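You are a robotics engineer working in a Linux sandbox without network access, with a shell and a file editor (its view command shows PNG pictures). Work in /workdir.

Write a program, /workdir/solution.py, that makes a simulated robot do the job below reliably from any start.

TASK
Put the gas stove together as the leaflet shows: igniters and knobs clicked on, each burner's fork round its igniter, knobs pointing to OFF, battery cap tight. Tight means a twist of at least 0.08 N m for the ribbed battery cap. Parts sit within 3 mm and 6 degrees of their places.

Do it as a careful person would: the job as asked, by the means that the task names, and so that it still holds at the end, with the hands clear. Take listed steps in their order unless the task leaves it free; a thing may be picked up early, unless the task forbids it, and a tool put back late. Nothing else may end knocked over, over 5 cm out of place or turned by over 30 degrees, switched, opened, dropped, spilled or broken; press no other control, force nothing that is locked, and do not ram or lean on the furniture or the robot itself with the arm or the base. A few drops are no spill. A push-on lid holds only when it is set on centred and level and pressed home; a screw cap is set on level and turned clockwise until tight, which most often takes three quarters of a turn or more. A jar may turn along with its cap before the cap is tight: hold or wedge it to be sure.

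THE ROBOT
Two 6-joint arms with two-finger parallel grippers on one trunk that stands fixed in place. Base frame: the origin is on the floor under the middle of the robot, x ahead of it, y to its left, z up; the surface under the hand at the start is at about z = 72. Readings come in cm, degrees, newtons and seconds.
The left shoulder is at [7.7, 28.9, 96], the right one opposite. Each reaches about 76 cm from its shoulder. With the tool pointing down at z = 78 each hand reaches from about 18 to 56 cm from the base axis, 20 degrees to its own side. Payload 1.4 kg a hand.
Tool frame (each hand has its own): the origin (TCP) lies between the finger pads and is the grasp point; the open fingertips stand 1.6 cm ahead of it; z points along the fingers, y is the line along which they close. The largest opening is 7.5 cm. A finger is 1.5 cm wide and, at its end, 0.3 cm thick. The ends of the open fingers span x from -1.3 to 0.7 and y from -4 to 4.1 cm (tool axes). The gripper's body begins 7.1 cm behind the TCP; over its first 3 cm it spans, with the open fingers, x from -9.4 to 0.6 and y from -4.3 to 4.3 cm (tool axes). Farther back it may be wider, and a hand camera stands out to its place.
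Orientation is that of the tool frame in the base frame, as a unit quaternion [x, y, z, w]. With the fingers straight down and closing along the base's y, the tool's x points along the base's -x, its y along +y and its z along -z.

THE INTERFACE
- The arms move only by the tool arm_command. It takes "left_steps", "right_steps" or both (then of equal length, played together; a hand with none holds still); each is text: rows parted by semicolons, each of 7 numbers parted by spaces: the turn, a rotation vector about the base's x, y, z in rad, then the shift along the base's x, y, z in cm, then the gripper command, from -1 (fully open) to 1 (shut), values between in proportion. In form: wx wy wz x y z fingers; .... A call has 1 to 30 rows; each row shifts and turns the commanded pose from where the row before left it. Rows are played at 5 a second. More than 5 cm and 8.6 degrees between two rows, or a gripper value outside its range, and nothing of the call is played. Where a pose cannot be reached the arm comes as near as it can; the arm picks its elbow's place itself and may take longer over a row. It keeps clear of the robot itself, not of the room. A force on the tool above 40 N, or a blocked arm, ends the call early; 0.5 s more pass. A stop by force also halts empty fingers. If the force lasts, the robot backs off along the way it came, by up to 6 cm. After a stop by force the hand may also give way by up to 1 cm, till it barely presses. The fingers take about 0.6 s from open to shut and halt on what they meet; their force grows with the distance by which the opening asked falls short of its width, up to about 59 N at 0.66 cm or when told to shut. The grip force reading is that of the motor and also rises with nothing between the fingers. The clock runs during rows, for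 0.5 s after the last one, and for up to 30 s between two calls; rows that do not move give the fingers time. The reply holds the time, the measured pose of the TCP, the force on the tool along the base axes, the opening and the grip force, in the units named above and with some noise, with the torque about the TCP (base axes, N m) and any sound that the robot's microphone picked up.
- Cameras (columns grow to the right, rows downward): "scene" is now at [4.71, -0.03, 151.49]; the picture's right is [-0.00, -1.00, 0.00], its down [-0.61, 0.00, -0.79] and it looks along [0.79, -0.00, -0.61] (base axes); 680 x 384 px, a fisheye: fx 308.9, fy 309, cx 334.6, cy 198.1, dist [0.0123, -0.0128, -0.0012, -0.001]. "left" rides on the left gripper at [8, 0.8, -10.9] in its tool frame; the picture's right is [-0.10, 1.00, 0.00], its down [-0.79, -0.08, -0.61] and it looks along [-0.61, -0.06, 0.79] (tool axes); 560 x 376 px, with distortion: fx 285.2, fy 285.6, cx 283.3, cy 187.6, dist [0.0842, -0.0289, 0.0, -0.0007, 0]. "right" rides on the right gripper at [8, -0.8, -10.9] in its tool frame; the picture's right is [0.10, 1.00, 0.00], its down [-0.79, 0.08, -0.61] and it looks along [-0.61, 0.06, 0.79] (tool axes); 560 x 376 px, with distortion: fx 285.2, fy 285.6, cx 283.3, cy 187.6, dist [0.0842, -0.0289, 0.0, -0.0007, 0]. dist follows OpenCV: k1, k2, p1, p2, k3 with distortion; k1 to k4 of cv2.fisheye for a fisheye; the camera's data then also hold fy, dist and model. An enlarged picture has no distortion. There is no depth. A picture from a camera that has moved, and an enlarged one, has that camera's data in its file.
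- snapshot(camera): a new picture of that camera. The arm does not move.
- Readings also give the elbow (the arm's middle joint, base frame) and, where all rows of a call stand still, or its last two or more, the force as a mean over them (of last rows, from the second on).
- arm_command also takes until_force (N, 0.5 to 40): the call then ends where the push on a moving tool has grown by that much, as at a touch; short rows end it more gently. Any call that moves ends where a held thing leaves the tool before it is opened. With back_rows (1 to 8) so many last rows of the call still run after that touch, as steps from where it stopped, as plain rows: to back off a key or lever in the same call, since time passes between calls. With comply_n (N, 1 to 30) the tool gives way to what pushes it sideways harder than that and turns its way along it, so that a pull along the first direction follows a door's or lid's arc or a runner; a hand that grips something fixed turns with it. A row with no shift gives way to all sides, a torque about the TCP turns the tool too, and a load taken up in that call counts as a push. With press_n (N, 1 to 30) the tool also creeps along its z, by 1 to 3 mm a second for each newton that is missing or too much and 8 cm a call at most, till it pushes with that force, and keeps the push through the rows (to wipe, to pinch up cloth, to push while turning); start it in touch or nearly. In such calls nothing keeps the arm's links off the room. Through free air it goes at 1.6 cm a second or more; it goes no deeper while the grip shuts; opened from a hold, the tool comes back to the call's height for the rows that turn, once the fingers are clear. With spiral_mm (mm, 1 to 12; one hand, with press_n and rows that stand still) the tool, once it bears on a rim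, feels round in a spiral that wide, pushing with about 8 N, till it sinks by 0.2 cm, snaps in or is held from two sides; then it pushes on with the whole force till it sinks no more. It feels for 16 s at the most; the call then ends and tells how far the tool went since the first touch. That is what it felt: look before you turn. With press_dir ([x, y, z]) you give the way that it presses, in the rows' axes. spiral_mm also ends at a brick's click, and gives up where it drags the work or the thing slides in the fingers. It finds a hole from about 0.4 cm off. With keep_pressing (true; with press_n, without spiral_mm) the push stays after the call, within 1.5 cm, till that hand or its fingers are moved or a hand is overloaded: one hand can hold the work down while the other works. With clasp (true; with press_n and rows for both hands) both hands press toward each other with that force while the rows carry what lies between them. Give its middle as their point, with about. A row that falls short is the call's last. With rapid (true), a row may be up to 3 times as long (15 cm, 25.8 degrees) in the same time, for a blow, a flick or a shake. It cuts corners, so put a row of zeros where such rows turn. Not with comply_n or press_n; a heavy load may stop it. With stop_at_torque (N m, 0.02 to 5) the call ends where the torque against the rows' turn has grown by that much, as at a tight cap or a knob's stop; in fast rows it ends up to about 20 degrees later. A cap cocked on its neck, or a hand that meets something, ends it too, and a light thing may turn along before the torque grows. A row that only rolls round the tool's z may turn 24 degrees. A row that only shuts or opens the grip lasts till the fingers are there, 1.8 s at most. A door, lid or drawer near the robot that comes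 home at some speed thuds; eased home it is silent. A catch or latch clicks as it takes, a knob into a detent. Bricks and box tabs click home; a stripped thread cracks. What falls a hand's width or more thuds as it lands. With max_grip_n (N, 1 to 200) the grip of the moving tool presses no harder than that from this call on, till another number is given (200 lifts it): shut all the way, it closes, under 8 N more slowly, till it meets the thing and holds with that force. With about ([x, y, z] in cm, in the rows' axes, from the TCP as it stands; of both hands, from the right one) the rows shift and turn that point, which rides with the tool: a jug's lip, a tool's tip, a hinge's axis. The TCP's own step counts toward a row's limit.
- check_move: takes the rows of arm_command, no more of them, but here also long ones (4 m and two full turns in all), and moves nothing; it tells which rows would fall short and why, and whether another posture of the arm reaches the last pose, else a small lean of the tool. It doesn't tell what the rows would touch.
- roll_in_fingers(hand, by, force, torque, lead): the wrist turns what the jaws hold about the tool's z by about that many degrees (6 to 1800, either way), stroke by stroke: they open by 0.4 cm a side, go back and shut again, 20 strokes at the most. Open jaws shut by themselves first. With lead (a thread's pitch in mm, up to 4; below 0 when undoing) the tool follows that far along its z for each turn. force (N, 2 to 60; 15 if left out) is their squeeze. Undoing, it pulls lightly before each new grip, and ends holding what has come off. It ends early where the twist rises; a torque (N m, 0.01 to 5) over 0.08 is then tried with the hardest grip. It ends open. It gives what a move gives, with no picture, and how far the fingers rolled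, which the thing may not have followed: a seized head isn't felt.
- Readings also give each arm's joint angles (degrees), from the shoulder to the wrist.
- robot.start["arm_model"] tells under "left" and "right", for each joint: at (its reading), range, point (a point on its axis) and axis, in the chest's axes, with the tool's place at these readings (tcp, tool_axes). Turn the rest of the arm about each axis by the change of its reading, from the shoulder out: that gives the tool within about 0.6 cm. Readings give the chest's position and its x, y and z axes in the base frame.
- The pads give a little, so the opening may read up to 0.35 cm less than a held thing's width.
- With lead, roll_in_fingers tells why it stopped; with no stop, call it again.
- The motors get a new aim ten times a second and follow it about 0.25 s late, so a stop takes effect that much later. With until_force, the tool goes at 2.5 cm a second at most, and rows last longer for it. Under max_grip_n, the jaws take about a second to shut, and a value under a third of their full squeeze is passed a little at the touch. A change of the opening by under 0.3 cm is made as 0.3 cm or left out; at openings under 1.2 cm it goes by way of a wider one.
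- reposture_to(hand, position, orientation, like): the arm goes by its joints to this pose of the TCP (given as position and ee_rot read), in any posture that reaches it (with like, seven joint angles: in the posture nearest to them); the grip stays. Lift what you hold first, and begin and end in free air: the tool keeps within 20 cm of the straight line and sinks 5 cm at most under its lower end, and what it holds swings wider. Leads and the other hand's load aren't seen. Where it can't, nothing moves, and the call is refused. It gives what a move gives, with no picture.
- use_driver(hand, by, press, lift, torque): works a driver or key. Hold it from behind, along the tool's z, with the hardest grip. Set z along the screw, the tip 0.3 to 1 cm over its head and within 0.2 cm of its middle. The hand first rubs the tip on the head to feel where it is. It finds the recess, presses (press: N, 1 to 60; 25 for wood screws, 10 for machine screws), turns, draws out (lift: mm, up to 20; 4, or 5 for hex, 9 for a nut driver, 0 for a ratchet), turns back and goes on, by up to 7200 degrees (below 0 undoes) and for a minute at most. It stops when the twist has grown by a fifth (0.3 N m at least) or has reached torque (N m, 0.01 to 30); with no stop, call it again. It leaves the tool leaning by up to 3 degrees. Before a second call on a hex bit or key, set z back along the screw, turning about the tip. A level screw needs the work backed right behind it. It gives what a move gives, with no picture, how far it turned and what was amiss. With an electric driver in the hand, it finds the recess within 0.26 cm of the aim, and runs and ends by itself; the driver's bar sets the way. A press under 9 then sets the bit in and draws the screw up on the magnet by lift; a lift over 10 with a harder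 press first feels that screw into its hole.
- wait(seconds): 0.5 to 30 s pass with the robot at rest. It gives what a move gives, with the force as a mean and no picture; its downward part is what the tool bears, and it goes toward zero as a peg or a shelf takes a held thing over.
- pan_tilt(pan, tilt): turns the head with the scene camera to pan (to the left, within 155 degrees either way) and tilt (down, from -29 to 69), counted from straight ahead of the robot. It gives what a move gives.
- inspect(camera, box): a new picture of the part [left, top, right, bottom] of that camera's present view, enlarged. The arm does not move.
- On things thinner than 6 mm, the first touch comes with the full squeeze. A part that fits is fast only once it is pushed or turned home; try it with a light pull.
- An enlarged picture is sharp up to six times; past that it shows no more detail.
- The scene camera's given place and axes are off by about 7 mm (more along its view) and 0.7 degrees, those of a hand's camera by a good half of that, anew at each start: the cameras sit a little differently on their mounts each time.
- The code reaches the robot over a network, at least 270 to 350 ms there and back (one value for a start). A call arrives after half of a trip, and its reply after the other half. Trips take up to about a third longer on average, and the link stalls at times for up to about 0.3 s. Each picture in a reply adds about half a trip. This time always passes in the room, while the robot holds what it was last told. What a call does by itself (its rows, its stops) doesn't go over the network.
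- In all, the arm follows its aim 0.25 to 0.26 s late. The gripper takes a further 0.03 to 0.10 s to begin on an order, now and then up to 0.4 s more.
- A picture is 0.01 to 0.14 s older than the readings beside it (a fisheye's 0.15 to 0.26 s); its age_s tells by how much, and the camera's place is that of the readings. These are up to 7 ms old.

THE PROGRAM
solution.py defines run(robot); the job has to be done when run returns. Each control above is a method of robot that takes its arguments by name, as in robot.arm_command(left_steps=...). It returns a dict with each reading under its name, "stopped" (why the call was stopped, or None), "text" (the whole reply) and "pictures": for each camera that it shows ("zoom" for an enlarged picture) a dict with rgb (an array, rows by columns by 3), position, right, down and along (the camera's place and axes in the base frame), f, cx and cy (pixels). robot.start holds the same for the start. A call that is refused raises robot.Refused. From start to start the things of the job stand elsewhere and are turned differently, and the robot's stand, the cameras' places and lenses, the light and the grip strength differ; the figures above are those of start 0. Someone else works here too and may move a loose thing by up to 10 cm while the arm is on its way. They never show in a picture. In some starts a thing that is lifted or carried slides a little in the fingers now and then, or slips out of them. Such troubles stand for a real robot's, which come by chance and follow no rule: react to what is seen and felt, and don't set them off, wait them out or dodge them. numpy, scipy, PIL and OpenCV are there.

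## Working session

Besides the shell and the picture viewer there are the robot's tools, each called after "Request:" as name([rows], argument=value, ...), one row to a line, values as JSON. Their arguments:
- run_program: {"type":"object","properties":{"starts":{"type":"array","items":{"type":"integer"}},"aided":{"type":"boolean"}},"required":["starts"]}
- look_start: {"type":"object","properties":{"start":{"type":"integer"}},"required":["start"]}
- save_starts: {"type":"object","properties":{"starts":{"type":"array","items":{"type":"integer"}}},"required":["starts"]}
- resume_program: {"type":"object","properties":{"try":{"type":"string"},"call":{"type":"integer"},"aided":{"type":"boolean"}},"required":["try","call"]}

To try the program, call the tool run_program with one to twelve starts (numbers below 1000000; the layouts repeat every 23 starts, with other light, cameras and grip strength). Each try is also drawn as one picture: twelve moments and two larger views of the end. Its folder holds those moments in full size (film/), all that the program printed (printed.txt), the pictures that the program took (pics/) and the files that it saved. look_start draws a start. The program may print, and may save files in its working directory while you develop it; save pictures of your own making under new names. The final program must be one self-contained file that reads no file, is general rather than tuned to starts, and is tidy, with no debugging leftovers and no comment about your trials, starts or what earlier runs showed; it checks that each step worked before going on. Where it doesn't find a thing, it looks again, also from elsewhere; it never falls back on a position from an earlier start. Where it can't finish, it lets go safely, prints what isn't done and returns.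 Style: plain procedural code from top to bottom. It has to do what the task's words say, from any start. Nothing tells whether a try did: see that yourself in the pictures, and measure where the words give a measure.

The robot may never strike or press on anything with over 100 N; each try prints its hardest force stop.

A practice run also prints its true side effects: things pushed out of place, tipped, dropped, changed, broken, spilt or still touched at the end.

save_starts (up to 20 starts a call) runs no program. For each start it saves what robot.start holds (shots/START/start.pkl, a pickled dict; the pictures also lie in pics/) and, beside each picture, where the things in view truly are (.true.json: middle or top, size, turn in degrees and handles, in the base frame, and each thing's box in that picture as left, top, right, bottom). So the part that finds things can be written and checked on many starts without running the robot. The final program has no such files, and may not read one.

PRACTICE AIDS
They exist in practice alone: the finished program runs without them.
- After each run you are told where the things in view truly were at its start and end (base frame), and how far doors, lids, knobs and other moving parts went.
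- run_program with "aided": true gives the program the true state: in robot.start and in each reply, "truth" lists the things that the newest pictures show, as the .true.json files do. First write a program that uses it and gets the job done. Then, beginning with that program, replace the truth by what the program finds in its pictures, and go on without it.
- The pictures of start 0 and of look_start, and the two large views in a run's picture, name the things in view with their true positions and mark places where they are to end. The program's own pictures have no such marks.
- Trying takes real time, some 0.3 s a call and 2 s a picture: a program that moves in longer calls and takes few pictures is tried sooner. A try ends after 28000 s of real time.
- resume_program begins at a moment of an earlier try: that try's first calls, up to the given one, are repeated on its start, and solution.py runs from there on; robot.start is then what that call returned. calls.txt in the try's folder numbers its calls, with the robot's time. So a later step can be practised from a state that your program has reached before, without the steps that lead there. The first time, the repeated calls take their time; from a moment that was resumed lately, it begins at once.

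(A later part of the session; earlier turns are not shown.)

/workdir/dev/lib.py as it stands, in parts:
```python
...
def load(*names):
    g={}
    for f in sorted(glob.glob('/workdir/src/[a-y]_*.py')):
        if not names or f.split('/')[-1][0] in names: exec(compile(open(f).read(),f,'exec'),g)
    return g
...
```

```bash
cd /workdir; cat src/i_handle.py; cat dev/build.py; cat dev/harness.py
```

```text
# ---------------------------------------------------------------- measuring parts

def picture_of(arm, kind, T, margin):
    r, h = SHAPES[kind]['radius'], SHAPES[kind]['height']
    corners = apply(T, [(x, y, z) for x, y in ((r, 0), (-r, 0), (0, r), (0, -r)) for z in (0, h)])
    return hand_picture(arm, corners if r < 4 else None, margin)


def look_at_thing(job, arm, thing, doubt):
    """Measure where a loose thing stands. Tells whether the hand's camera finds it."""
    kind = thing['kind']
    picture = picture_of(arm, kind, thing['pose'], 18 + 25 * np.sqrt(doubt[3, 3] + doubt[4, 4]))
    rack = [(SHAPES['rack'], other['pose']) for other in job['things'] if other['kind'] == 'rack']
    T, share, doubt = fit_thing(picture, kind, thing['pose'], doubt, rack)
    note('thing', kind, share, twist_of(T @ inverse(thing['pose']), T[:3, 3]), T[2, 3] - TABLE)  # dev
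    keep('thing', picture, [(kind, T)])  # dev
    if share > .45:
        thing.update(pose=T, doubt=doubt)
    return share > .45


def held_pose(arm):
    return tool_pose(arm) @ arm['held']['in_hand']


def look_at_held(arm):
    """Measure how a part sits in the fingers: about as it was gripped, unless it has plainly slid."""
    held = arm['held']
    picture, tool = picture_of(arm, held['kind'], held_pose(arm), 25), tool_pose(arm)
    firm = spread(1.3, 1.3, 1, .18, .18, .05 if held['rests'] else .12)
    T, share = held_pose(arm), 0
    for doubt in (firm, spread(6, 6, 3, .3, .3, .5), spread(18, 18, 8, .4, .4, .6)):
        if share < .8:
            fit = fit_pose(picture, SHAPES[held['kind']], held_pose(arm), doubt, pivot=apply(tool, PAD))
            note('held', fit[1], twist_of(inverse(tool) @ fit[0] @ inverse(held['in_hand']), PAD))  # dev
            T, share = fit[:2] if fit[1] > share + .12 else (T, share)
    keep('held', picture, [(held['kind'], held_pose(arm)), (held['kind'], T)])  # dev
    if share > .5:
        held['in_hand'] = inverse(tool) @ T
    return share > .5


def look_at_stove(job, arm, extra=()):
    """The stove's pose as this hand's camera has it now."""
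    picture, tool, held = hand_picture(arm), tool_pose(arm), arm['held']
    others = standing(job) + list(extra) + ([(SHAPES[held['kind']], held_pose(arm))] if held else [])
    T, share, _ = fit_pose(picture, SHAPES['stove'], job['stove'], spread(.4, .4, .7, .3, .3, .2), others, tool[:3, 3])
    note('stove', share, twist_of(T @ inverse(job['stove']), tool[:3, 3]), np.sqrt(np.diag(_)) * 10)  # dev
    keep('stove', picture, [('stove', T)] + ([(held['kind'], held_pose(arm))] if held else []))  # dev
    if share < .55:
        job['lost'].append('stove')
        raise Setback('the stove is not where it was')
    return T


def look_at_seat(job, arm, kind, seat):
    """Whether a part that was let go sits on its seat."""
    stove = look_at_stove(job, arm, [(SHAPES[kind], job['stove'] @ seat)])
    picture = picture_of(arm, kind, stove @ seat, 25)
    others = [(SHAPES[other], stove @ place) for other, place in job['seated']] + [(SHAPES['stove'], stove)]
    T, share, _ = fit_pose(picture, SHAPES[kind], stove @ seat, spread(2, 2, 3, .08, .08, .4), others)
    miss = twist_of(inverse(stove) @ T @ inverse(seat), seat[:3, 3])
    note('seated', kind, share, miss)  # dev
    note('   truth', true_of(job['stove'] @ seat, kind))  # dev
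    keep('seated', picture, [('stove', stove), (kind, T)])  # dev
    return share > .4 and length(miss[3:]) < .3 and length(miss[:2]) < 5


# ---------------------------------------------------------------- taking and putting

def backed(kind, T, distance):
    """A pose of the tool, drawn back the way it comes to a part of this kind."""
    return T @ frame(-UP * distance) if kind == 'drip ring' else raised(T, distance)


def holds(arm, part):
    return abs(arm['width'] - part['width'] + .15) < .45


def reach_under(arm, T):
    """Slide the open fingers along their length onto a drip ring's flange."""
    for _ in range(4):
        short = (inverse(tool_pose(arm)) @ T)[2, 3]
        note('short', short)  # dev
        if short < .15:
            return
        glide(arm, straight(arm, T @ frame(UP * (.15 if short > 1 else .3))), 2)
        settle(arm, T, PAD, .2, along=T[:3, 2])


def come_over(job, arm, thing, part, G):
    """Bring the open fingers over a thing, and see that it stands as the grasp was planned for."""
    kind, planned = thing['kind'], thing['pose']
    over = lambda rise: backed(kind, thing['pose'] @ G, SHAPES[kind]['height'] - part['tip'] + rise)
    set_opening(arm, part['width'] + part['play'])
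    travel(arm, over(2.2))
    lean, height = (1.5, .5) if kind == 'drip ring' else (.4, .15)
    if not look_at_thing(job, arm, thing, spread(lean, lean, 7 if SHAPES[kind]['period'] else .01, .7, .7, height)):
        lose(job, thing)
        raise Setback(f'the {kind} is not where it was')
    moved = length(thing['pose'][:2, 3] - planned[:2, 3])
    if moved > 2 or abs(wrap(yaw_of(thing['pose']) - yaw_of(planned))) > 20 or not can_reach(arm, thing['pose'] @ G, 0):
        raise Setback(f'the {kind} stands otherwise than it seemed')
    if moved > 1:
        glide(arm, straight(arm, over(1.5)), 2)


def close_on(job, arm, thing, part, G):
    """Look at a thing from close by, bring the fingers round it and shut them."""
    kind, ring = thing['kind'], thing['kind'] == 'drip ring'
    glide(arm, straight(arm, backed(kind, thing['pose'] @ G, 1.4)), 2) if ring else poise(arm, thing['pose'] @ G, PAD)
    if not any(look_at_thing(job, arm, thing, thing['doubt'] + spread(.2, .2, .01, shift, shift, height))
               for shift, height in ((.08, .2 if ring else .06), (.7, .3))):
        raise Setback(f'the {kind} is not seen well')
    T = thing['pose'] @ G
    if ring:
        reach_under(arm, T)
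    else:
        settle(arm, T, PAD, .15)
        drop = apply(tool_pose(arm), PAD)[2] - apply(T, PAD)[2]
        if part['rests']:
            touch_down(arm, drop, PAD)
        elif drop > .25:
            lower_by_shoulder(arm, drop, PAD, .7)
    note('down', twist_of(tool_pose(arm) @ inverse(T), T[:3, 3]), arm['force'])  # dev
    if length(apply(tool_pose(arm), PAD) - apply(T, PAD)) > .9:
        raise Setback(f'the fingers do not get round the {kind}')
    squeeze(arm, part['grip'])


def take(job, arm, thing, part, G):
    """Grip a thing and lift it. A drip ring that feels thick is held by a corner only, and is taken farther round."""
    kind = thing['kind']
    come_over(job, arm, thing, part, G)
    close_on(job, arm, thing, part, G)
    if kind == 'drip ring' and arm['width'] > .715:
        note('thick', arm['width'])  # dev
        open_to(arm, part['width'] + part['play'])
        glide(arm, straight(arm, backed(kind, tool_pose(arm), 2)), 2)
        fingers, boxes = finger_points(part['width'] + part['play'], True), obstacles(job, thing)
        thing['pose'] = min((thing['pose'] @ upright((0, 0, 0), yaw) for yaw in (11, -11)),
                            key=lambda T: posture_cost(arm, T @ G, fingers, T[2, 3], boxes, .5))
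        close_on(job, arm, thing, part, G)
    gap = apply(tool_pose(arm), NIBS)[:, 2].min() - thing['pose'][2, 3] - part['tip']
    in_hand = inverse(tool_pose(arm)) @ raised(thing['pose'], gap * part['rests'])
    note('gripped', arm['width'], twist_of(in_hand @ G, PAD), 'gap', gap)  # dev
    in_hand[1, 3] -= apply(in_hand, apply(G, PAD))[1]
    if not holds(arm, part):
        raise Setback(f'the {kind} is not in the fingers')
    arm['held'] = dict(part, kind=kind, in_hand=in_hand, gripped=in_hand, depth=G[2, 3],
                       source=None if 'slot' in thing else thing['pose'])
    job['things'] = [other for other in job['things'] if other is not thing]
    job['slots'] = [slot for slot in job['slots'] if slot != thing.get('slot')]
    glide(arm, straight(arm, raised(tool_pose(arm), 3)), 1.5)


def let_go(arm):
    kind = arm['held']['kind']
    open_to(arm, arm['held']['width'] + min(arm['held']['play'], 1.2))
    if arm['name'] in arm['unsure']:
        renew_aim(arm, (backed(kind, arm['read'], 3) - arm['read'])[:3, 3])
    else:
        glide(arm, straight(arm, backed(kind, tool_pose(arm), 3.5)), 2)


def height_over(arm, goal):
    return held_pose(arm)[2, 3] - goal[2, 3]


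def set_down(job, arm, end):
    """Stand the held thing on a free place. If it hangs askew, it comes level as it touches."""
    held = arm['held']
    hand = end @ inverse(held['gripped'])
    hang = end[2, 3] - apply(hand @ held['in_hand'], SHAPES[held['kind']]['points'])[:, 2].min()
    travel(arm, raised(hand, 1 + max(hang, 0)))
    touch_down(arm, tool_pose(arm)[2, 3] - hand[2, 3], held['gripped'][:3, 3])
    T = tool_pose(arm) @ held['gripped']
    job['things'].append(dict(kind=held['kind'], pose=upright((*T[:2, 3], end[2, 3]), yaw_of(T))))
    let_go(arm)


def enter(job, arm, seat, rim, passed):
    """Lower the held part past a rim. Where it lands on the rim, that touch tells how far it is from
    the camera, and the next try is aimed anew. Gives the seat's pose."""
    held, shape = arm['held'], SHAPES[arm['held']['kind']]
    goal = look_at_stove(job, arm) @ seat
    for nudge in ((0, 0), (0, 0), (.2, 0), (-.2, 0), (0, .15), (0, -.15), (.4, 0), (-.4, 0)):
        aside = frame(turn(UP * heading(arm, goal[:3, 3])) @ (*nudge, 0))
        aim, point = raised(aside @ goal, rim) @ inverse(held['in_hand']), held['in_hand'][:3, 3]
        if height_over(arm, goal) > rim + 1 or lean_of(inverse(goal) @ held_pose(arm)) > 4:
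            poise(arm, aim, point)
        if settle(arm, aim, point, held['aim'], min(1, 4 / shape['radius']) if shape['period'] else 99) > .5:
            note('far off')  # dev
            glide(arm, straight(arm, raised(tool_pose(arm), 1.5)), 1.5)
            continue
        report(arm, goal, 'aimed', True)  # dev
        lower_by_shoulder(arm, height_over(arm, goal) - rim + .75, point, 2.5)
        goal = look_at_stove(job, arm) @ seat
        if passed < height_over(arm, goal) < rim - .1:
            lower_by_shoulder(arm, .5, point, 2.5)
        report(arm, goal, 'entered', True)  # dev
        if height_over(arm, goal) >= passed:
            ray = apply(tool_pose(arm), point) - apply(tool_pose(arm), arm['mount'][:3, 3])
            farther = np.clip(.85 * (rim - height_over(arm, goal)) / ray[2], -.04, .04)
            held['in_hand'] = frame(tool_pose(arm)[:3, :3].T @ ray * farther) @ held['in_hand']
        elif length((held_pose(arm) - goal)[:2, 3]) < .7:
            return goal
        glide(arm, straight(arm, raised(tool_pose(arm), 2)), 1.5)
        look_at_held(arm)
    raise Setback(f"the {held['kind']} does not go into its place")


def push_home(arm):
    """Push the held part straight down, briefly and harder each time, until it clicks."""
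    q, point = arm['q'], arm['held']['in_hand'][:3, 3]
    for force in range(arm['held']['push'], 37, 4):
        push = yielding(arm, q, -UP * force, point)
        try:
            play(arm, [q + push * share for share in (.3, .65, 1, 1, .5, 0)])
        except Setback:
            pass
        report(arm, DEV['goal'], f'pushed {force}', True)  # dev
        if 'snap' in arm['text'] or 'click' in arm['text']:
            return
    raise Setback(f"the {arm['held']['kind']} does not click")


def regrip(arm, held, T):
    """Bring the open fingers back round the battery cap and shut them."""
    if arm['name'] in arm['unsure']:
        renew_aim(arm)
    glide(arm, straight(arm, T), 7)
    settle(arm, T, PAD, .15)
    drop = apply(tool_pose(arm), PAD)[2] - apply(T, PAD)[2]
    if drop > .25:
        lower_by_shoulder(arm, drop, PAD, .7)
    note('regrip', twist_of(tool_pose(arm) @ inverse(T), apply(T, PAD)))  # dev
    squeeze(arm, held['grip'])
    arm['held'] = held


def screw_home(arm):
    """Turn the held cap clockwise, stroke by stroke, until two strokes in a row meet a twist well over the one asked."""
    held, axis, start = arm['held'], held_pose(arm)[:3, 3], tool_pose(arm)
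    radial, tight = wrap(heading(arm, axis) - yaw_of(start) - 180), False
    turned = {yaw: twist(np.r_[0, 0, yaw, 0, 0, 0], axis) @ start for yaw in radial + np.arange(80, -81, -8)}
    turned = {yaw: T for yaw, T in turned.items() if can_reach(arm, raised(T, -.8), 1.6)}
    stroke = [T for yaw, T in turned.items() if yaw < -5]
    for _ in range(30):
        try:
            if not arm['held']:
                first, *stroke = [raised(T, -.8) for T in turned.values()]
                regrip(arm, held, first)
                if not holds(arm, held):
                    raise Setback('the battery cap is not in the fingers')
            glide(arm, [angles_for(arm, T)[0] for T in stroke], 7, -UP * 2, PAD, stop_at_torque=.18 if tight else .12)
            tight = False
        except Setback as trouble:
            if not arm['stopped']:
                raise
            if tight and 'torque' in str(trouble):
                return
            tight = 'torque' in str(trouble)
        note('stroke', _, len(stroke), tight, 'lag', twist_of(tool_pose(arm) @ inverse(stroke[-1] if stroke else start), axis), arm['torque'], arm['force'], arm['width'])  # dev
        open_to(arm, 5)
    raise Setback('the battery cap does not get tight')


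def put(job, arm, seat):
    """Bring the held part to its seat, fasten it and let go."""
    held = arm['held']
    travel(arm, raised(job['stove'] @ seat, held['hover']) @ inverse(held['in_hand']))
    seen, slid = look_at_held(arm), length(turn_of(held['in_hand'][:3, :3] @ held['gripped'][:3, :3].T))
    if held['source'] is not None and not (seen and slid < 10 and can_reach(arm, job['stove'] @ seat @ inverse(held['in_hand']), .8)):
        set_down(job, arm, held['source'])
        raise Setback(f"the {held['kind']} has slid in the fingers")
    for rim, passed in held['rims']:
        goal = enter(job, arm, seat, rim, passed)
    DEV['goal'] = goal  # dev
    drop = height_over(arm, goal) - held['stop']
    if drop > .5:
        glide(arm, straight(arm, raised(tool_pose(arm), -drop)), .7, -UP * 2, held['in_hand'][:3, 3])
        report(arm, goal, 'lowered', True)  # dev
    if held['push']:
        push_home(arm)
    if held['kind'] == 'battery cap':
        screw_home(arm)
    let_go(arm)
    seated = look_at_seat(job, arm, held['kind'], seat)
    job['seated'].append((held['kind'], seat))
    return seated
"""build.py [--final] [--from RUN CALL] [--level N] [--tail file] [NAME=value ...]"""
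import sys,glob,base64,os,re
a=sys.argv[1:];os.chdir('/workdir')
parts=[open(f).read().rstrip('\n')+'\n\n\n' for f in sorted(glob.glob('src/[a-z]_*.py'))]
text=''.join(parts).rstrip('\n')+'\n'
if '--final' in a:
    text=''.join(l for l in text.splitlines(True) if not l.rstrip().endswith('# dev'))
else:
    res=None
    if '--from' in a:
        i=a.index('--from');d=glob.glob('runs/%03d_*'%int(a[i+1])+(a[i+3] if len(a)>i+3 and a[i+3].startswith('start') else ''))[0];res=base64.b64encode(open(d+'/state%04d.pkl'%int(a[i+2]),'rb').read())
    lv=int(a[a.index('--level')+1]) if '--level' in a else 1
    import pickle
    if not os.path.exists('dev/keys.txt'):
        K={}
        for s in range(20):
            d=pickle.load(open(f'shots/{s}/start.pkl','rb'));K[round(d['left_position'][1]+d['right_position'][0],2)]=s
        open('dev/keys.txt','w').write(repr(K))
    text+='\nKEYS='+open('dev/keys.txt').read()
    text+='\n\nLEVEL=%d\nRESUME=%r\nUNTIL=99\n'%(lv,res)+''.join(x+'\n' for x in a if re.match(r'^[A-Z_]+=',x))+open('dev/harness.py').read()
    if '--tail' in a: text+='\n'+open('dev/'+a[a.index('--tail')+1]).read()
import dis,builtins,types
def codes(c):
    yield c
    for k in c.co_consts:
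        if isinstance(k,types.CodeType): yield from codes(k)
C=compile(text,'solution.py','exec');defined={i.argval for i in dis.get_instructions(C) if i.opname in('STORE_NAME','STORE_GLOBAL')}|set(dir(builtins))
used={i.argval for c in codes(C) for i in dis.get_instructions(c) if i.opname in('LOAD_GLOBAL','LOAD_NAME')}-{'__name__'}
assert not used-defined,used-defined
if '--final' in a: print('unused',defined-used-set(dir(builtins)))
open('solution.py','w').write(text);print('built',len(text.splitlines()),'lines')
import pickle, base64, time, sys
DEV = dict(n=0, log=[], level=LEVEL, t0=time.time(), shots=0)
def note(*items, level=1):
    text = ' '.join(np.array2string(np.round(a, 2), separator=',', max_line_width=999, suppress_small=True).replace(' ', '') if isinstance(a, np.ndarray)
                    else '%.2f' % a if isinstance(a, (float, np.floating)) else str(a) for a in items)
    with open('notes.txt', 'a') as f: f.write('%d|%d %s\n' % (level, DEV['n'], text))
    if level <= DEV['level']: print(DEV['n'], text)
def keep(tag, picture, items):
    DEV['shots'] += 1
    with open('k%04d_%d.pkl' % (DEV['n'], DEV['shots']), 'wb') as f:
        pickle.dump(dict({k: v for k, v in picture.items() if k not in ('rgb', 'edges', 'colours', 'hidden')}, tag=tag, items=items, n=picture.get('n', DEV['n']),
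                         hidden=cv2.imencode('.png', picture['hidden'])[1], image=cv2.imencode('.png', picture['raw'])[1]), f)
class Proxy:
    def __init__(self, robot): self.robot, self.start = robot, robot.start
    Refused = property(lambda self: self.robot.Refused)
    def __getattr__(self, name):
        def call(**k):
            r = getattr(self.robot, name)(**k); DEV['n'] += 1; DEV['last'] = r
            with open('calls.pkl', 'ab') as f: pickle.dump((DEV['n'], name, k, {a: b for a, b in r.items() if a != 'pictures'}), f)
            if r.get('truth'): DEV['truth'] = r['truth']
            for line in r['text'].split('\n'):
                if any(w in line.lower() for w in ('sound', 'click', 'thud', 'crack', 'hear')): note('HEARD', line[:150])
            return r
        return call
def checkpoint(job, label):
    state = dict(job, robot=None, arms={n: dict(a, robot=None) for n, a in job['arms'].items()}, n=DEV['n'])
    with open('state%04d.pkl' % DEV['n'], 'wb') as f: pickle.dump(state, f)
    note('== ', label, 't', round(time.time() - DEV['t0']), level=0)
def restore(robot):
    job = pickle.loads(base64.b64decode(RESUME)); job['robot'] = robot; DEV['n'] = job.pop('n')
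    for a in job['arms'].values(): a['robot'] = robot
    if 'outline' not in job: job['outline'] = outline_of(job)
    return job
def true_of(T, kind):
    things = DEV.get('truth') or []
    things = things['things'] if isinstance(things, dict) else things
    c = apply(T, UP * SHAPES[kind]['height'] / 2)
    things = [t for t in things if abs(t['size'][2] - SHAPES[kind]['height']) < .3 and abs(min(t['size'][:2]) - 2 * SHAPES[kind]['radius']) < .4]
    if not things: return ''
    t = min(things, key=lambda t: length(np.array(t['centre']) - c))
    return 'TRUE-EST z %.2f tilt %s' % (t['centre'][2] - c[2], t.get('tilt'))
def report(arm, goal, tag, shot=False):
    T = tool_pose(arm) @ arm['held']['in_hand']; x = twist_of(T @ inverse(goal), goal[:3, 3]); R = turn(UP * -heading(arm, goal[:3, 3])); true = ''
    if shot and globals().get('SHOTS') and tag != 'aimed':
        picture = picture_of(arm, arm['held']['kind'], T, 30); keep(tag, picture, [('stove', goal @ inverse(DEV['seat'])), (arm['held']['kind'], tool_pose(arm) @ arm['held']['in_hand'])])
        true = true_of(raised(T, TABLE + DEV['seat'][2, 3] - goal[2, 3]), arm['held']['kind'])
    note('  ', tag, 'off', R @ x[3:], 'turn', R @ x[:3], 'F', arm['force'].round(), 'w', arm['width'], true, level=1)

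def wanted_step(robot, number):
    only = globals().get('ONLY')
    if isinstance(only, dict): only = only.get(KEYS.get(round(robot.start['left_position'][1] + robot.start['right_position'][0], 2)))
    return number not in globals().get('SKIP', ()) and (only is None or number in only)
```

```bash
cd /workdir; cat dev/log.sh; grep -n "SETBACK\|== \|STOP\|HEARD" runs/027_start5/notes.txt | cut -c1-170
```

```text
#!/bin/bash
# log.sh RUN from to [levels]
awk -F'|' -v a=$2 -v b=$3 -v L=${4:-1} '{split($2,x," "); if (x[1]>=a && x[1]<=b && $1<=L) print substr($2,1,165)}' /workdir/runs/0$1/notes.txt | grep -v "sighting" | sed 's/ (the readings are.*//; s/; the commanded pose.*//; s/\(stove 0[.0-9]* \[[^]]*\]\).*/\1/'
88:0|38 ==  0 igniter -1 t 186
113:1|58 HEARD heard: snap
119:0|63 ==  1 igniter 1 t 261
144:1|83 HEARD heard: snap
150:0|88 ==  2 mixer tube -1 t 347
183:0|115 ==  3 mixer tube 1 t 432
215:0|141 ==  4 drip ring -1 t 518
243:0|162 ==  5 drip ring 1 t 585
248:0|165 SETBACK the drip ring stands otherwise than it seemed
286:0|200 ==  6 large burner head -1 t 695
322:0|229 ==  7 small burner head 1 t 773
337:0|243 ==  fetched t 830
364:0|264 ==  8 large flame ring -1 t 915
402:0|294 ==  9 small flame ring 1 t 1029
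430:0|317 ==  10 large burner cap -1 t 1109
460:0|340 ==  11 small burner cap 1 t 1184
488:0|364 ==  12 bezel -1 t 1259
517:0|388 ==  13 bezel 1 t 1336
547:0|413 ==  14 battery 0 t 1423
575:0|436 ==  15 knob -1 t 1500
592:0|452 ==  fetched t 1550
629:1|481 HEARD heard: snap
635:0|486 ==  16 knob 1 t 1643
647:0|495 SETBACK the fingers do not get round the knob
662:0|516 ==  fetched t 1724
699:1|545 HEARD heard: snap
705:0|550 ==  17 battery cap 0 t 1812
709:0|552 SETBACK the pan support is not where it was
721:0|567 SETBACK the fingers do not get round the battery cap
725:0|576 SETBACK the battery cap is not where it was
747:0|605 ==  fetched t 1926
763:0|620 ==  fetched t 1956
902:1|763 STOP stopped in row 13 (right hand): the held thing left the tool; the commanded pose is now the measured one
907:1|771 STOP stopped in row 3 (right hand): the torque grew by the amount asked; the commanded pose is now the measured one
915:1|782 STOP stopped in row 3 (right hand): the torque grew by the amount asked; the commanded pose is now the measured one
919:0|788 ==  18 pan support -1 t 2695
949:0|815 ==  19 pan support 1 t 2765
978:0|837 ==  end t 2841
```

```bash
cd /workdir; grep -n "SETBACK\|== \|STOP" runs/027_start2/notes.txt | cut -c1-170; echo; grep -n "SETBACK\|== \|STOP" runs/027_start4/notes.txt | cut -c1-170
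```

```text
84:0|39 ==  0 igniter -1 t 187
118:0|65 SETBACK the igniter does not click
124:1|72 STOP stopped in row 8 (left hand): the force on the tool passed its limit at 40 N (the readings are from after the stop); the commanded pose is now the measured 
125:0|72 SETBACK stopped in row 8 (left hand): the force on the tool passed its limit at 40 N (the readings are from after the stop); the commanded pose is now the measur
131:1|79 STOP stopped in row 3 (left hand): the force on the tool passed its limit at 40 N (the readings are from after the stop); the commanded pose is now the measured 
132:0|79 SETBACK stopped in row 3 (left hand): the force on the tool passed its limit at 40 N (the readings are from after the stop); the commanded pose is now the measur
138:1|86 STOP stopped in row 8 (left hand): the force on the tool passed its limit at 40 N (the readings are from after the stop); the commanded pose is now the measured 
139:0|86 SETBACK stopped in row 8 (left hand): the force on the tool passed its limit at 40 N (the readings are from after the stop); the commanded pose is now the measur
145:1|93 STOP stopped in row 7 (left hand): the force on the tool passed its limit at 40 N (the readings are from after the stop); the commanded pose is now the measured 
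146:0|93 SETBACK stopped in row 7 (left hand): the force on the tool passed its limit at 40 N (the readings are from after the stop); the commanded pose is now the measur
152:1|100 STOP stopped in row 8 (left hand): the force on the tool passed its limit at 40 N (the readings are from after the stop); the commanded pose is now the measured
153:0|100 SETBACK stopped in row 8 (left hand): the force on the tool passed its limit at 40 N (the readings are from after the stop); the commanded pose is now the measu
159:0|110 ==  1 igniter 1 t 451
187:0|132 ==  2 mixer tube -1 t 523
215:0|154 ==  3 mixer tube 1 t 585
242:0|175 ==  4 drip ring -1 t 647
324:0|242 ==  5 drip ring 1 t 789
398:0|302 ==  6 large burner head -1 t 949
432:0|328 ==  7 small burner head 1 t 1033
444:1|338 STOP stopped in row 5 (left hand): the held thing left the tool; the commanded pose is now the measured one
445:0|338 SETBACK stopped in row 5 (left hand): the held thing left the tool; the commanded pose is now the measured one
472:0|369 ==  fetched t 1164
509:0|398 ==  8 large flame ring -1 t 1258
543:0|424 ==  9 small flame ring 1 t 1334
572:0|448 ==  10 large burner cap -1 t 1399
597:0|468 ==  11 small burner cap 1 t 1459
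624:0|488 ==  12 bezel -1 t 1520
662:0|517 ==  13 bezel 1 t 1600
737:0|576 ==  14 battery 0 t 1795
767:0|600 ==  15 knob -1 t 1864
783:0|616 ==  fetched t 1904
822:0|646 ==  16 knob 1 t 1982
838:0|662 ==  fetched t 2025
872:0|691 ==  17 battery cap 0 t 2121
887:0|706 ==  fetched t 2163
901:0|719 ==  fetched t 2192
945:1|756 STOP stopped in row 21 (left hand): the torque grew by the amount asked; the commanded pose is now the measured one
959:1|774 STOP stopped in row 16 (left hand): the torque grew by the amount asked; the commanded pose is now the measured one
987:1|808 STOP stopped in row 18 (left hand): the torque grew by the amount asked; the commanded pose is now the measured one
994:1|818 STOP stopped in row 4 (left hand): the torque grew by the amount asked; the commanded pose is now the measured one
998:0|824 ==  18 pan support -1 t 3029
1002:0|826 SETBACK the pan support stands otherwise than it seemed
1016:0|847 ==  fetched t 3090
1042:0|868 ==  19 pan support 1 t 3155
1053:1|877 STOP stopped in row 6 (left hand): the arm was blocked; the commanded pose is now the measured one
1054:0|877 SETBACK stopped in row 6 (left hand): the arm was blocked; the commanded pose is now the measured one
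1066:0|890 SETBACK the stove is not where it was
1070:0|903 SETBACK no pan support is to be seen
1073:0|908 SETBACK no pan support is to be seen
1076:0|913 SETBACK no pan support is to be seen
1079:0|918 SETBACK no pan support is to be seen
1080:0|918 ==  end t 3291

86:0|38 ==  0 igniter -1 t 185
114:0|60 ==  1 igniter 1 t 251
149:0|89 ==  2 mixer tube -1 t 346
176:0|110 ==  3 mixer tube 1 t 417
223:0|144 ==  4 drip ring -1 t 533
253:0|165 ==  5 drip ring 1 t 595
289:0|191 ==  6 large burner head -1 t 674
320:0|216 ==  7 small burner head 1 t 745
335:0|230 ==  fetched t 792
351:0|245 ==  fetched t 845
365:0|258 ==  fetched t 909
379:0|271 ==  fetched t 980
395:0|286 ==  fetched t 1051
411:0|301 ==  fetched t 1118
426:0|315 ==  fetched t 1182
440:0|328 ==  fetched t 1233
454:0|341 ==  fetched t 1281
455:0|341 ==  8 large flame ring -1 t 1281
486:0|367 ==  9 small flame ring 1 t 1358
521:0|395 ==  10 large burner cap -1 t 1443
532:1|404 STOP stopped in row 6 (left hand): the held thing left the tool; the commanded pose is now the measured one
533:0|404 SETBACK stopped in row 6 (left hand): the held thing left the tool; the commanded pose is now the measured one
567:0|439 ==  11 small burner cap 1 t 1559
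582:0|455 ==  fetched t 1598
612:0|478 ==  12 bezel -1 t 1653
641:0|502 ==  13 bezel 1 t 1710
669:0|525 ==  14 battery 0 t 1768
697:0|547 ==  15 knob -1 t 1828
711:0|560 ==  fetched t 1858
752:1|592 STOP stopped in row 6 (left hand): the arm was blocked; the commanded pose is now the measured one
754:0|592 SETBACK the knob does not click
779:1|615 STOP stopped in row 7 (left hand): the arm was blocked; the commanded pose is now the measured one
781:0|615 SETBACK the knob does not click
799:1|633 STOP stopped in row 7 (left hand): the arm was blocked; the commanded pose is now the measured one
801:0|633 SETBACK the knob does not click
824:1|656 STOP stopped in row 6 (left hand): the arm was blocked; the commanded pose is now the measured one
826:0|656 SETBACK the knob does not click
844:1|674 STOP stopped in row 7 (left hand): the arm was blocked; the commanded pose is now the measured one
846:0|674 SETBACK the knob does not click
852:0|683 ==  16 knob 1 t 2412
856:0|687 SETBACK the knob is not where it was
896:0|730 ==  17 battery cap 0 t 2546
911:0|745 ==  fetched t 2601
958:1|784 STOP stopped in row 15 (left hand): the torque grew by the amount asked; the commanded pose is now the measured one
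1014:1|850 STOP stopped in row 12 (left hand): the torque grew by the amount asked; the commanded pose is now the measured one
1021:1|860 STOP stopped in row 8 (left hand): the torque grew by the amount asked; the commanded pose is now the measured one
1025:0|866 ==  18 pan support -1 t 3203
1056:0|890 ==  19 pan support 1 t 3273
1085:0|914 ==  end t 3343
```

```bash
cd /workdir; dev/log.sh 27_start5 162 200 3; echo ......; dev/log.sh 27_start5 486 516 3; echo ......; dev/log.sh 27_start5 550 620 3
```

```text
162 seated drip ring 0.81 [-0.15,0.05,0.01,0.,-0.06,-0.04]
162    truth TRUE-EST z 0.00 tilt 0
162 ==  5 drip ring 1 t 585
162 plan drip ring False 34.35 right 52.00
165 thing drip ring 0.91 [0.73,0.84,-0.,0.11,-0.,0.13] 0.14
165 SETBACK the drip ring stands otherwise than it seemed
172 plan drip ring False 35.24 right 52.00
174 thing drip ring 0.91 [0.06,-0.08,-0.,0.02,0.03,0.01] 0.15
176 thing drip ring 0.88 [-0.04,0.05,0.,0.01,0.14,-0.02] 0.13
176 short 1.32
177 settled 0 off 0.19 dz 0.05 turn [-0.1,-0.56,0.16]
177 short 0.07
177 down [0.1,0.56,-0.16,-0.18,-0.07,-0.05] [3.4,-6.3,-2.1]
179 thick 0.75
184 thing drip ring 0.88 [0.03,-0.08,-0.,-0.03,-0.02,-0.1] 0.03
184 short 1.43
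185 settled 0 off 0.14 dz 0.10 turn [0.6,-0.27,0.03]
185 short 0.01
185 down [-0.6,0.27,-0.03,-0.09,-0.05,-0.09] [-0.9,-0.3,3.3]
187 gripped 0.62 [0.37,0.21,-0.26,-0.06,-0.14,-0.06] gap 0.56
190 held 0.79 [-0.84,0.42,0.02,0.09,-0.14,0.14]
190 held 0.78 [-0.92,0.62,-0.07,0.05,-0.14,0.21]
190 held 0.79 [-0.92,0.82,-0.27,0.02,-0.14,0.19]
191 stove 0.91 [0.2,0.03,-0.16,0.11,0.07,-0.23]
193 pulse [-0.18,0.24,0.] [-0.23,0.05,-0.14]
193 settled 1 off 0.07 dz -1.22 turn [-0.45,1.03,0.05]
193    aimed off [0.31,0.03,2.32] turn [0.03,-1.12,-0.05] F [-0.,0.,-2.] w 0.62 
194 lower 1.97 2.15 2.50 56.76
195 stove 0.90 [-0.02,0.42,-0.18,0.08,-0.04,-0.31]
195    entered off [-0.25,0.14,0.31] turn [0.07,0.52,-0.18] F [-3.,-0.,3.] w 0.62 
199 stove 0.89 [0.14,0.05,-0.15,0.24,-0.1,-0.27]
200 seated drip ring 0.85 [-0.14,0.06,-0.,-0.04,-0.09,-0.03]
200    truth TRUE-EST z 0.00 tilt 0
200 ==  6 large burner head -1 t 695
200 plan large burner head False 67.86 left 35.00
......
486 seated knob 0.82 [-0.3,-0.26,0.85,-0.03,-0.01,-0.02]
486    truth 
486 ==  16 knob 1 t 1643
486 plan knob True 97.19 right 45.00
490 thing knob 0.73 [0.16,0.07,8.51,0.11,0.,-0.07] -0.08
492 thing knob 0.83 [0.22,0.28,-0.21,0.13,-0.05,-0.05] -0.12
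493 pulse [-1.01,1.19,0.] [-0.75,1.06,0.28]
494 pulse [-0.42,0.64,0.] [-0.75,0.79,-0.05]
494 settled 2 off 0.09 dz -2.49 turn [0.8,2.99,1.37]
495 lower 3.04 0.48 1.50 64.94
495 down [-0.79,-1.89,-1.25,0.54,0.07,1.99] [-7.5,0.1,9.7]
495 SETBACK the fingers do not get round the knob
502 plan knob True 108.94 right 45.00
504 thing knob 0.72 [-0.03,0.01,0.13,0.02,0.44,0.01] -0.11
506 thing knob 0.69 [0.01,0.24,0.19,-0.01,0.03,-0.06] -0.17
507 pulse [0.,-0.57,0.] [-0.03,-0.69,-0.11]
507 settled 1 off 0.10 dz -1.68 turn [-0.46,2.14,-0.29]
508 lower 2.23 1.75 1.50 64.40
508 down [0.37,-0.54,0.12,-0.02,-0.2,-0.08] [-5.6,-1.5,5.1]
510 gripped 3.40 [-0.25,0.66,0.01,-0.05,0.37,0.05] gap -0.07
513 lower 1.31 0.84 1.50 48.57
516 ==  fetched t 1724
516 plan knob False 27.31 right 20.00
......
550 seated knob 0.73 [-0.37,0.91,-1.37,-0.,-0.02,-0.]
550    truth 
550 ==  17 battery cap 0 t 1812
550 plan pan support True 36.31 right 15.00
552 thing pan support 0.44 [-0.1,0.22,-0.09,0.01,0.08,-0.11] -0.10
552 SETBACK the pan support is not where it was
559 plan battery cap True 68.60 right 58.00
561 thing battery cap 0.69 [-0.02,0.1,-0.,0.19,0.31,-0.11] -0.12
563 thing battery cap 0.92 [0.03,-0.1,-0.,0.04,0.03,-0.11] -0.23
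564 pulse [-1.6,-1.6,0.] [-1.43,-0.63,-0.22]
565 pulse [-0.32,-1.48,0.] [-0.11,-1.14,-0.31]
566 pulse [-0.47,-0.6,0.] [-0.26,-0.84,-0.05]
566 settled 3 off 0.06 dz -5.77 turn [-0.06,4.74,-1.84]
567 lower 5.77 0.33 0.70 70.89
567 down [0.08,-4.32,1.85,1.22,-0.14,5.37] [-10.3,1.2,13.5]
567 SETBACK the fingers do not get round the battery cap
574 plan battery cap True 82.59 right 58.00
576 thing battery cap 0.42 [0.07,-0.11,0.,0.16,-0.01,0.04] -0.18
576 SETBACK the battery cap is not where it was
589 scene 0.93 [-0.28,0.34,0.04,0.05,0.03,0.03]
589 lost []
589 plan pan support True 43.96 right 20.00
591 thing pan support 0.54 [-0.05,0.21,-12.09,0.11,-0.16,-0.12] -0.11
593 thing pan support 0.46 [-0.17,-0.01,-0.06,0.17,0.25,-0.01] -0.12
594 pulse [-0.36,-1.2,0.] [-0.98,-1.07,0.]
595 pulse [0.52,-0.36,0.] [0.33,-0.78,0.06]
596 pulse [0.34,0.28,0.] [0.39,0.25,-0.08]
596 settled 3 off 0.10 dz -1.45 turn [-1.47,1.9,-0.32]
597 lower 1.45 1.05 0.70 54.48
597 down [1.59,-0.83,0.19,0.06,-0.04,0.4] [-3.9,1.2,2.1]
599 gripped 0.55 [1.88,-0.02,-0.49,0.23,-0.08,0.33] gap 0.39
602 lower 1.69 1.13 1.50 40.51
605 ==  fetched t 1926
605 plan battery cap True 69.15 right 58.00
607 thing battery cap 0.84 [0.05,0.12,0.,0.22,0.2,-0.09] -0.10
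609 thing battery cap 0.73 [0.02,0.33,0.,0.14,0.19,-0.03] -0.13
610 pulse [-1.58,-1.51,0.] [-1.45,-1.1,0.07]
611 pulse [-0.69,-0.96,0.] [-1.29,-0.96,-0.05]
611 settled 2 off 0.06 dz -2.13 turn [-0.8,3.76,-1.39]
612 lower 2.13 1.80 0.70 69.93
612 down [0.81,-2.31,1.11,0.16,-0.07,0.28] [-3.6,-0.3,2.5]
614 gripped 2.80 [1.48,2.13,-0.25,0.33,-0.,-0.] gap 0.29
617 lower 1.28 0.78 1.50 58.08
620 ==  fetched t 1956
620 plan battery cap False 36.86 right 35.00
```

```bash
cd /workdir; cat dev/show.py; cat dev/calls.py; ls runs/027_start5 | head -30; cat runs/027_start5/printed.txt | tail -30 | cut -c1-400
```

```text
"""show.py RUN[_startS] cols size  n[:mode] ...   mode: c crop round items, r raw, h hidden"""
from lib import *
g=load('a','b','c','d','e')
def rundir(run): return sorted(glob.glob('/workdir/runs/%03d_%s'%(int(run.split('_')[0]),run.split('_')[1] if '_' in run else '*')))[0]
def kept(f):
    p=pickle.load(open(f,'rb'));p['raw']=cv2.imdecode(p['image'],1);p['rgb']=cv2.GaussianBlur(p['raw'].astype('float32'),(0,0),.8);p['hidden']=cv2.imdecode(p['hidden'],0);return p
def draw(p,mode,size):
    items=[(g['SHAPES'][k],T) for k,T in p['items']];q=dict(p,rgb=p['raw'].astype('float32'))
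    if 'h' in mode: q['rgb']=np.where(p['hidden'][...,None]>0,q['rgb']*.6+(90,0,0),q['rgb'])
    if 'c' in mode: return overlay(g,q,items[-1:],box=size)
    return overlay(g,q,[] if 'r' in mode else items,k=size/p['size'][0])
if __name__=='__main__':
    d=rundir(sys.argv[1]);ims=[]
    for a in sys.argv[4:]:
        n,mode=(a+':').split(':')[:2]
        for f in sorted(glob.glob(d+'/k%04d_*.pkl'%int(n))) if n.isdigit() else [f for f in sorted(glob.glob(d+'/k*.pkl')) if n in pickle.load(open(f,'rb'))['tag']]:
            p=kept(f);im=draw(p,mode,int(sys.argv[3]));cv2.putText(im,f.split('/')[-1][1:5]+' '+p['tag'],(4,16),0,.5,(0,255,255),1);ims.append(im)
    mont(ims[:24],int(sys.argv[2]))
from show import *
def calls(run):
    out={};f=open(rundir(run)+'/calls.pkl','rb')
    while True:
        try:c=pickle.load(f);out[c[0]]=c
        except EOFError:return out
if __name__=='__main__':
    C=calls(sys.argv[1])
    for n in range(int(sys.argv[2]),int(sys.argv[3])+1):
        if n not in C: continue
        _,name,k,r=C[n];h='left' if 'left_steps' in k else 'right' if 'right_steps' in k else k.get('hand')
        if h:
            rows=np.array([[float(v) for v in x.split()] for x in k[h+'_steps'].split(';')]) if name=='arm_command' else np.zeros((1,7))
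            print(n,h[0],len(rows),'sum',rows[:,3:6].sum(0).round(2),'p',r[h+'_position'],'q',np.delete(r[h+'_joint angles'],2),'F',r[h+'_wrist_force'],'T',r[h+'_wrist_torque'],r[h+'_width'],r[h+'_grasp_force'],' '.join(l for l in r['text'].split('\n') if not l.startswith(('clock','left','right','chest','head'))))
calls.pkl
calls.txt
film
film.png
k0013_1.pkl
k0013_2.pkl
k0013_3.pkl
k0015_4.pkl
k0017_5.pkl
k0019_6.pkl
k0021_7.pkl
k0023_8.pkl
k0025_9.pkl
k0028_10.pkl
k0030_11.pkl
k0032_12.pkl
k0034_13.pkl
k0036_14.pkl
k0038_15.pkl
k0041_16.pkl
k0043_17.pkl
k0050_18.pkl
k0051_19.pkl
k0057_20.pkl
k0062_21.pkl
k0063_22.pkl
k0066_23.pkl
k0068_24.pkl
k0075_25.pkl
k0076_26.pkl
Setback: the drip ring stands otherwise than it seemed
165 SETBACK the drip ring stands otherwise than it seemed
200 ==  6 large burner head -1 t 695
229 ==  7 small burner head 1 t 773
243 ==  fetched t 830
264 ==  8 large flame ring -1 t 915
294 ==  9 small flame ring 1 t 1029
317 ==  10 large burner cap -1 t 1109
340 ==  11 small burner cap 1 t 1184
364 ==  12 bezel -1 t 1259
388 ==  13 bezel 1 t 1336
413 ==  14 battery 0 t 1423
436 ==  15 knob -1 t 1500
452 ==  fetched t 1550
486 ==  16 knob 1 t 1643
Setback: the fingers do not get round the knob
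495 SETBACK the fingers do not get round the knob
516 ==  fetched t 1724
550 ==  17 battery cap 0 t 1812
Setback: the pan support is not where it was
552 SETBACK the pan support is not where it was
Setback: the fingers do not get round the battery cap
567 SETBACK the fingers do not get round the battery cap
Setback: the battery cap is not where it was
576 SETBACK the battery cap is not where it was
605 ==  fetched t 1926
620 ==  fetched t 1956
788 ==  18 pan support -1 t 2695
815 ==  19 pan support 1 t 2765
837 ==  end t 2841
```

```bash
cd /workdir/dev; python show.py 27_start5 4 340 490:c 492:c 496:r 552 561:c 563:c 568:r 576:c 591 593 607:c 609:c
```

```text
(no output)
```

View /tmp/m.png

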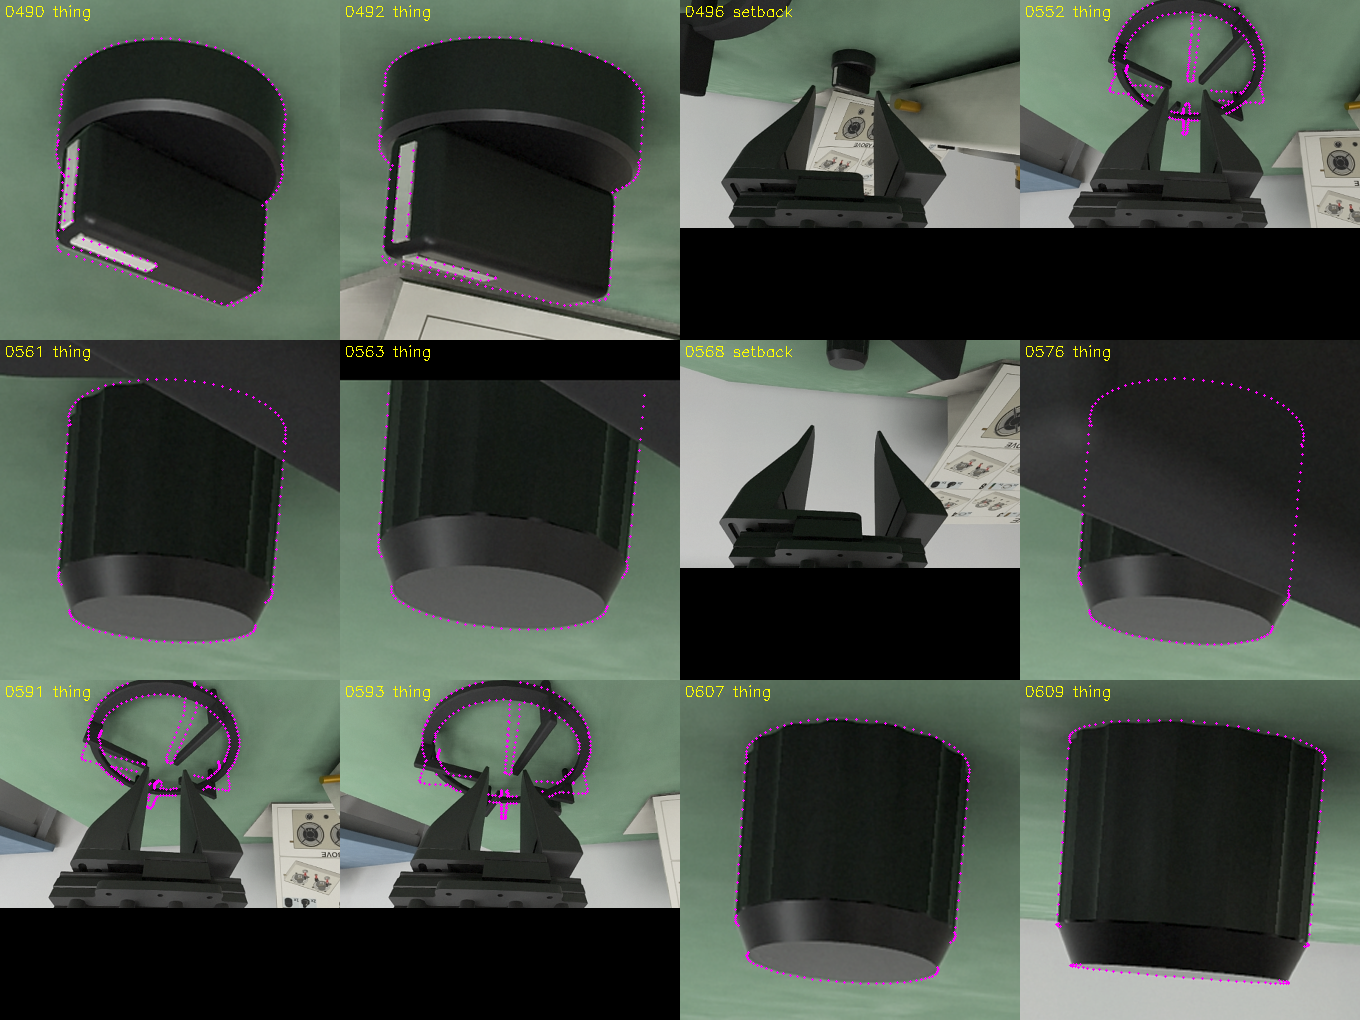

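```bash
cd /workdir; nproc; grep -l "left the tool" runs/*/notes.txt; for f in $(grep -l "left the tool" runs/*/notes.txt); do echo $f; grep -B4 "STOP.*left the tool" $f | cut -c1-130; done; python - <<'E'
import json,glob,collections
c=collections.Counter()
for s in range(20):
    t=json.load(open(glob.glob(f'/workdir/shots/{s}/pics/*scene*.true.json')[0]))
    t=t['things'] if isinstance(t,dict) else t
    for x in t:c[x['name']]+=1
print(c)
E
```

```text
2
runs/017_start0/notes.txt
runs/019_start0/notes.txt
runs/021_start0/notes.txt
runs/021_start8/notes.txt
runs/022_start7/notes.txt
runs/024_start1/notes.txt
runs/024_start3/notes.txt
runs/027_start2/notes.txt
runs/027_start4/notes.txt
runs/027_start5/notes.txt
runs/017_start0/notes.txt
3|166 pulse [0.,0.77,0.,-1.5,0.6,0.] [0.03,0.05,-0.09,0.12,0.15,-0.]
3|167 pulse [0.,0.74,0.,-1.5,0.52,0.] [0.02,0.,-0.01,0.01,0.01,0.02]
2|167 settled 8 off 0.78 dz -0.16 turn [0.74,-1.24,0.29]
1|169 gripped 1.90 [-0.21,-1.25,-0.11,-0.39,0.22,0.46]
1|170 STOP stopped in row 4 (left hand): the held thing left the tool; the commanded pose is now the measured one
runs/019_start0/notes.txt
3|159 pulse [0.,0.,0.,-0.84,0.,0.] [0.06,0.05,-0.14,-0.78,-0.04,-0.01]
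2|159 settled 1 off 0.08 dz -0.73 turn [-0.45,0.86,0.35]
1|160 down [-0.36,0.24,-0.33,-0.02,-0.1,-0.05] [-1.2,-1.3,5.8]
1|162 gripped 2.07 [-0.32,-0.52,-0.35,-0.03,0.14,0.1]
1|163 STOP stopped in row 6 (left hand): the held thing left the tool; the commanded pose is now the measured one
--
3|205 pulse [0.,0.,0.,-1.5,-0.48,0.] [-0.04,0.04,-0.19,-1.13,-0.62,0.12]
2|205 settled 1 off 0.15 dz -0.30 turn [0.26,0.88,-2.54]
1|206 down [-0.8,-0.19,2.61,-0.22,-0.15,0.1] [-1.5,-0.6,5.9]
1|208 gripped 1.94 [0.02,-0.25,2.57,-0.26,-0.08,0.17]
1|209 STOP stopped in row 6 (left hand): the held thing left the tool; the commanded pose is now the measured one
runs/021_start0/notes.txt
2|214 settled 1 off 0.09 dz 0.04 turn [-1.27,1.09,-0.55]
1|216 stroke from [0.58,-0.47,1.33,-0.95,2.5,0.53] 2.65 [-0.02,0.11,-0.03]
4|217 glide left 53.72 [-0.5,-1.45,0.8,-1.1,-0.8,-0.78] [0.82,-0.77,1.92,-1.78,2.85,0.9]
1|217 stroke 1 4 lag [1.78,-1.71,0.98,0.03,0.16,-0.05] [0.04,-0.03,0.08] [5.7,-3.6,4.2] 2.58
1|219 STOP stopped in row 1 (left hand): the held thing left the tool; the commanded pose is now the measured one
runs/021_start8/notes.txt
3|77 pulse [0.,0.59,0.,-0.5,-0.,0.] [0.02,-0.01,0.03,-0.03,0.01,0.02]
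3|78 pulse [0.,0.58,0.,-0.5,-0.,0.] [-0.01,0.06,-0.11,0.06,-0.,-0.01]
2|78 settled 9 off 0.19 dz -0.46 turn [1.73,-0.46,-0.33]
1|79 down [-1.46,-0.43,0.32,0.15,0.15,0.81] [-6.9,-1.4,6.7]
1|80 STOP stopped in row 1 (left hand): the held thing left the tool; the commanded pose is now the measured one
runs/022_start7/notes.txt
2|104 settled 2 off 0.13 dz -0.05 turn [-2.31,0.64,1.25]
1|104 down [2.26,-0.72,-1.25,0.11,-0.13,0.01] [-1.2,2.3,0.]
1|106 gripped 0.78 [2.29,0.72,-0.78,-0.01,-0.1,0.22] gap 0.76
4|107 glide right 34.02 [0.07,-1.45,0.8,1.1,-0.06,0.12] [0.09,0.37,-0.06,-0.7,-0.13,0.19]
1|108 STOP stopped in row 24 (right hand): the held thing left the tool; the commanded pose is now the measured one
runs/024_start1/notes.txt
4|225 glide right 58.76 [0.4,1.45,-0.8,1.,0.8,0.78] [0.02,-1.22,2.49,-2.3,-0.21,-0.81]
1|225 stroke 13 8 False lag [0.35,-0.61,0.78,0.07,0.1,0.07] [0.05,-0.04,0.21] [-6.3,-7.3,1.7] 2.88
4|228 glide right 58.51 [-0.4,1.45,-0.8,1.,-0.8,-0.78] [0.11,-1.02,1.81,-1.26,0.15,0.09]
2|228 settled 0 off 0.14 dz -0.13 turn [-0.15,0.42,0.03]
1|231 STOP stopped in row 10 (right hand): the held thing left the tool; the commanded pose is now the measured one
runs/024_start3/notes.txt
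1|290 STOP stopped in row 7 (left hand): the torque grew by the amount asked; the commanded pose is now the measured one
1|290 stroke 11 10 True lag [-0.71,-0.24,70.37,0.02,-0.09,0.48] [-0.07,-0.03,-0.11] [0.,-0.1,-0.2] 2.90
4|295 glide left 50.55 [-0.4,1.45,-0.8,1.,0.8,0.78] [-0.1,-0.06,-0.68,0.7,-0.05,-0.31]
2|295 settled 0 off 0.11 dz -0.35 turn [0.01,-0.01,0.21]
1|298 STOP stopped in row 14 (left hand): the held thing left the tool; the commanded pose is now the measured one
runs/027_start2/notes.txt
2|334 settled 2 off 0.10 dz -0.38 turn [-0.11,0.67,0.12]
3|335 lower 0.93 0.37 1.50 64.45
1|335 down [0.24,-0.42,-0.07,-0.07,0.05,0.] [0.1,-0.4,5.3]
1|337 gripped 4.40 [-0.05,0.4,-0.17,-0.04,0.06,0.04] gap -0.02
1|338 STOP stopped in row 5 (left hand): the held thing left the tool; the commanded pose is now the measured one
runs/027_start4/notes.txt
2|400 settled 0 off 0.14 dz -0.46 turn [-0.29,0.55,0.06]
3|401 lower 1.01 0.66 1.50 31.64
1|401 down [-0.09,0.59,-0.17,-0.02,-0.12,-0.2] [-7.2,2.2,17.5]
1|403 gripped 5.78 [-0.2,-0.13,-0.19,0.09,0.19,-0.07] gap -0.19
1|404 STOP stopped in row 6 (left hand): the held thing left the tool; the commanded pose is now the measured one
runs/027_start5/notes.txt
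3|759 pulse [-0.2,0.93,0.] [0.47,0.92,0.13]
3|760 pulse [-0.48,0.,0.] [-0.51,-0.02,0.12]
2|760 settled 3 off 0.12 dz 0.87 turn [1.16,2.19,1.]
1|760 regrip [-1.16,-2.19,-1.,-0.36,-0.15,-0.87]
1|763 STOP stopped in row 13 (right hand): the held thing left the tool; the commanded pose is now the measured one
Counter({'brass mixer tube': 40, 'drip ring': 40, 'black pan support': 40, 'chrome knob bezel': 40, 'cream gas stove': 20, 'large flame ring': 20, 'large burner cap': 20, 'small burner head': 20, 'small flame ring': 20, 'small burner cap': 20, 'green igniter battery': 20, 'large burner head': 17, 'white igniter': 3})
```

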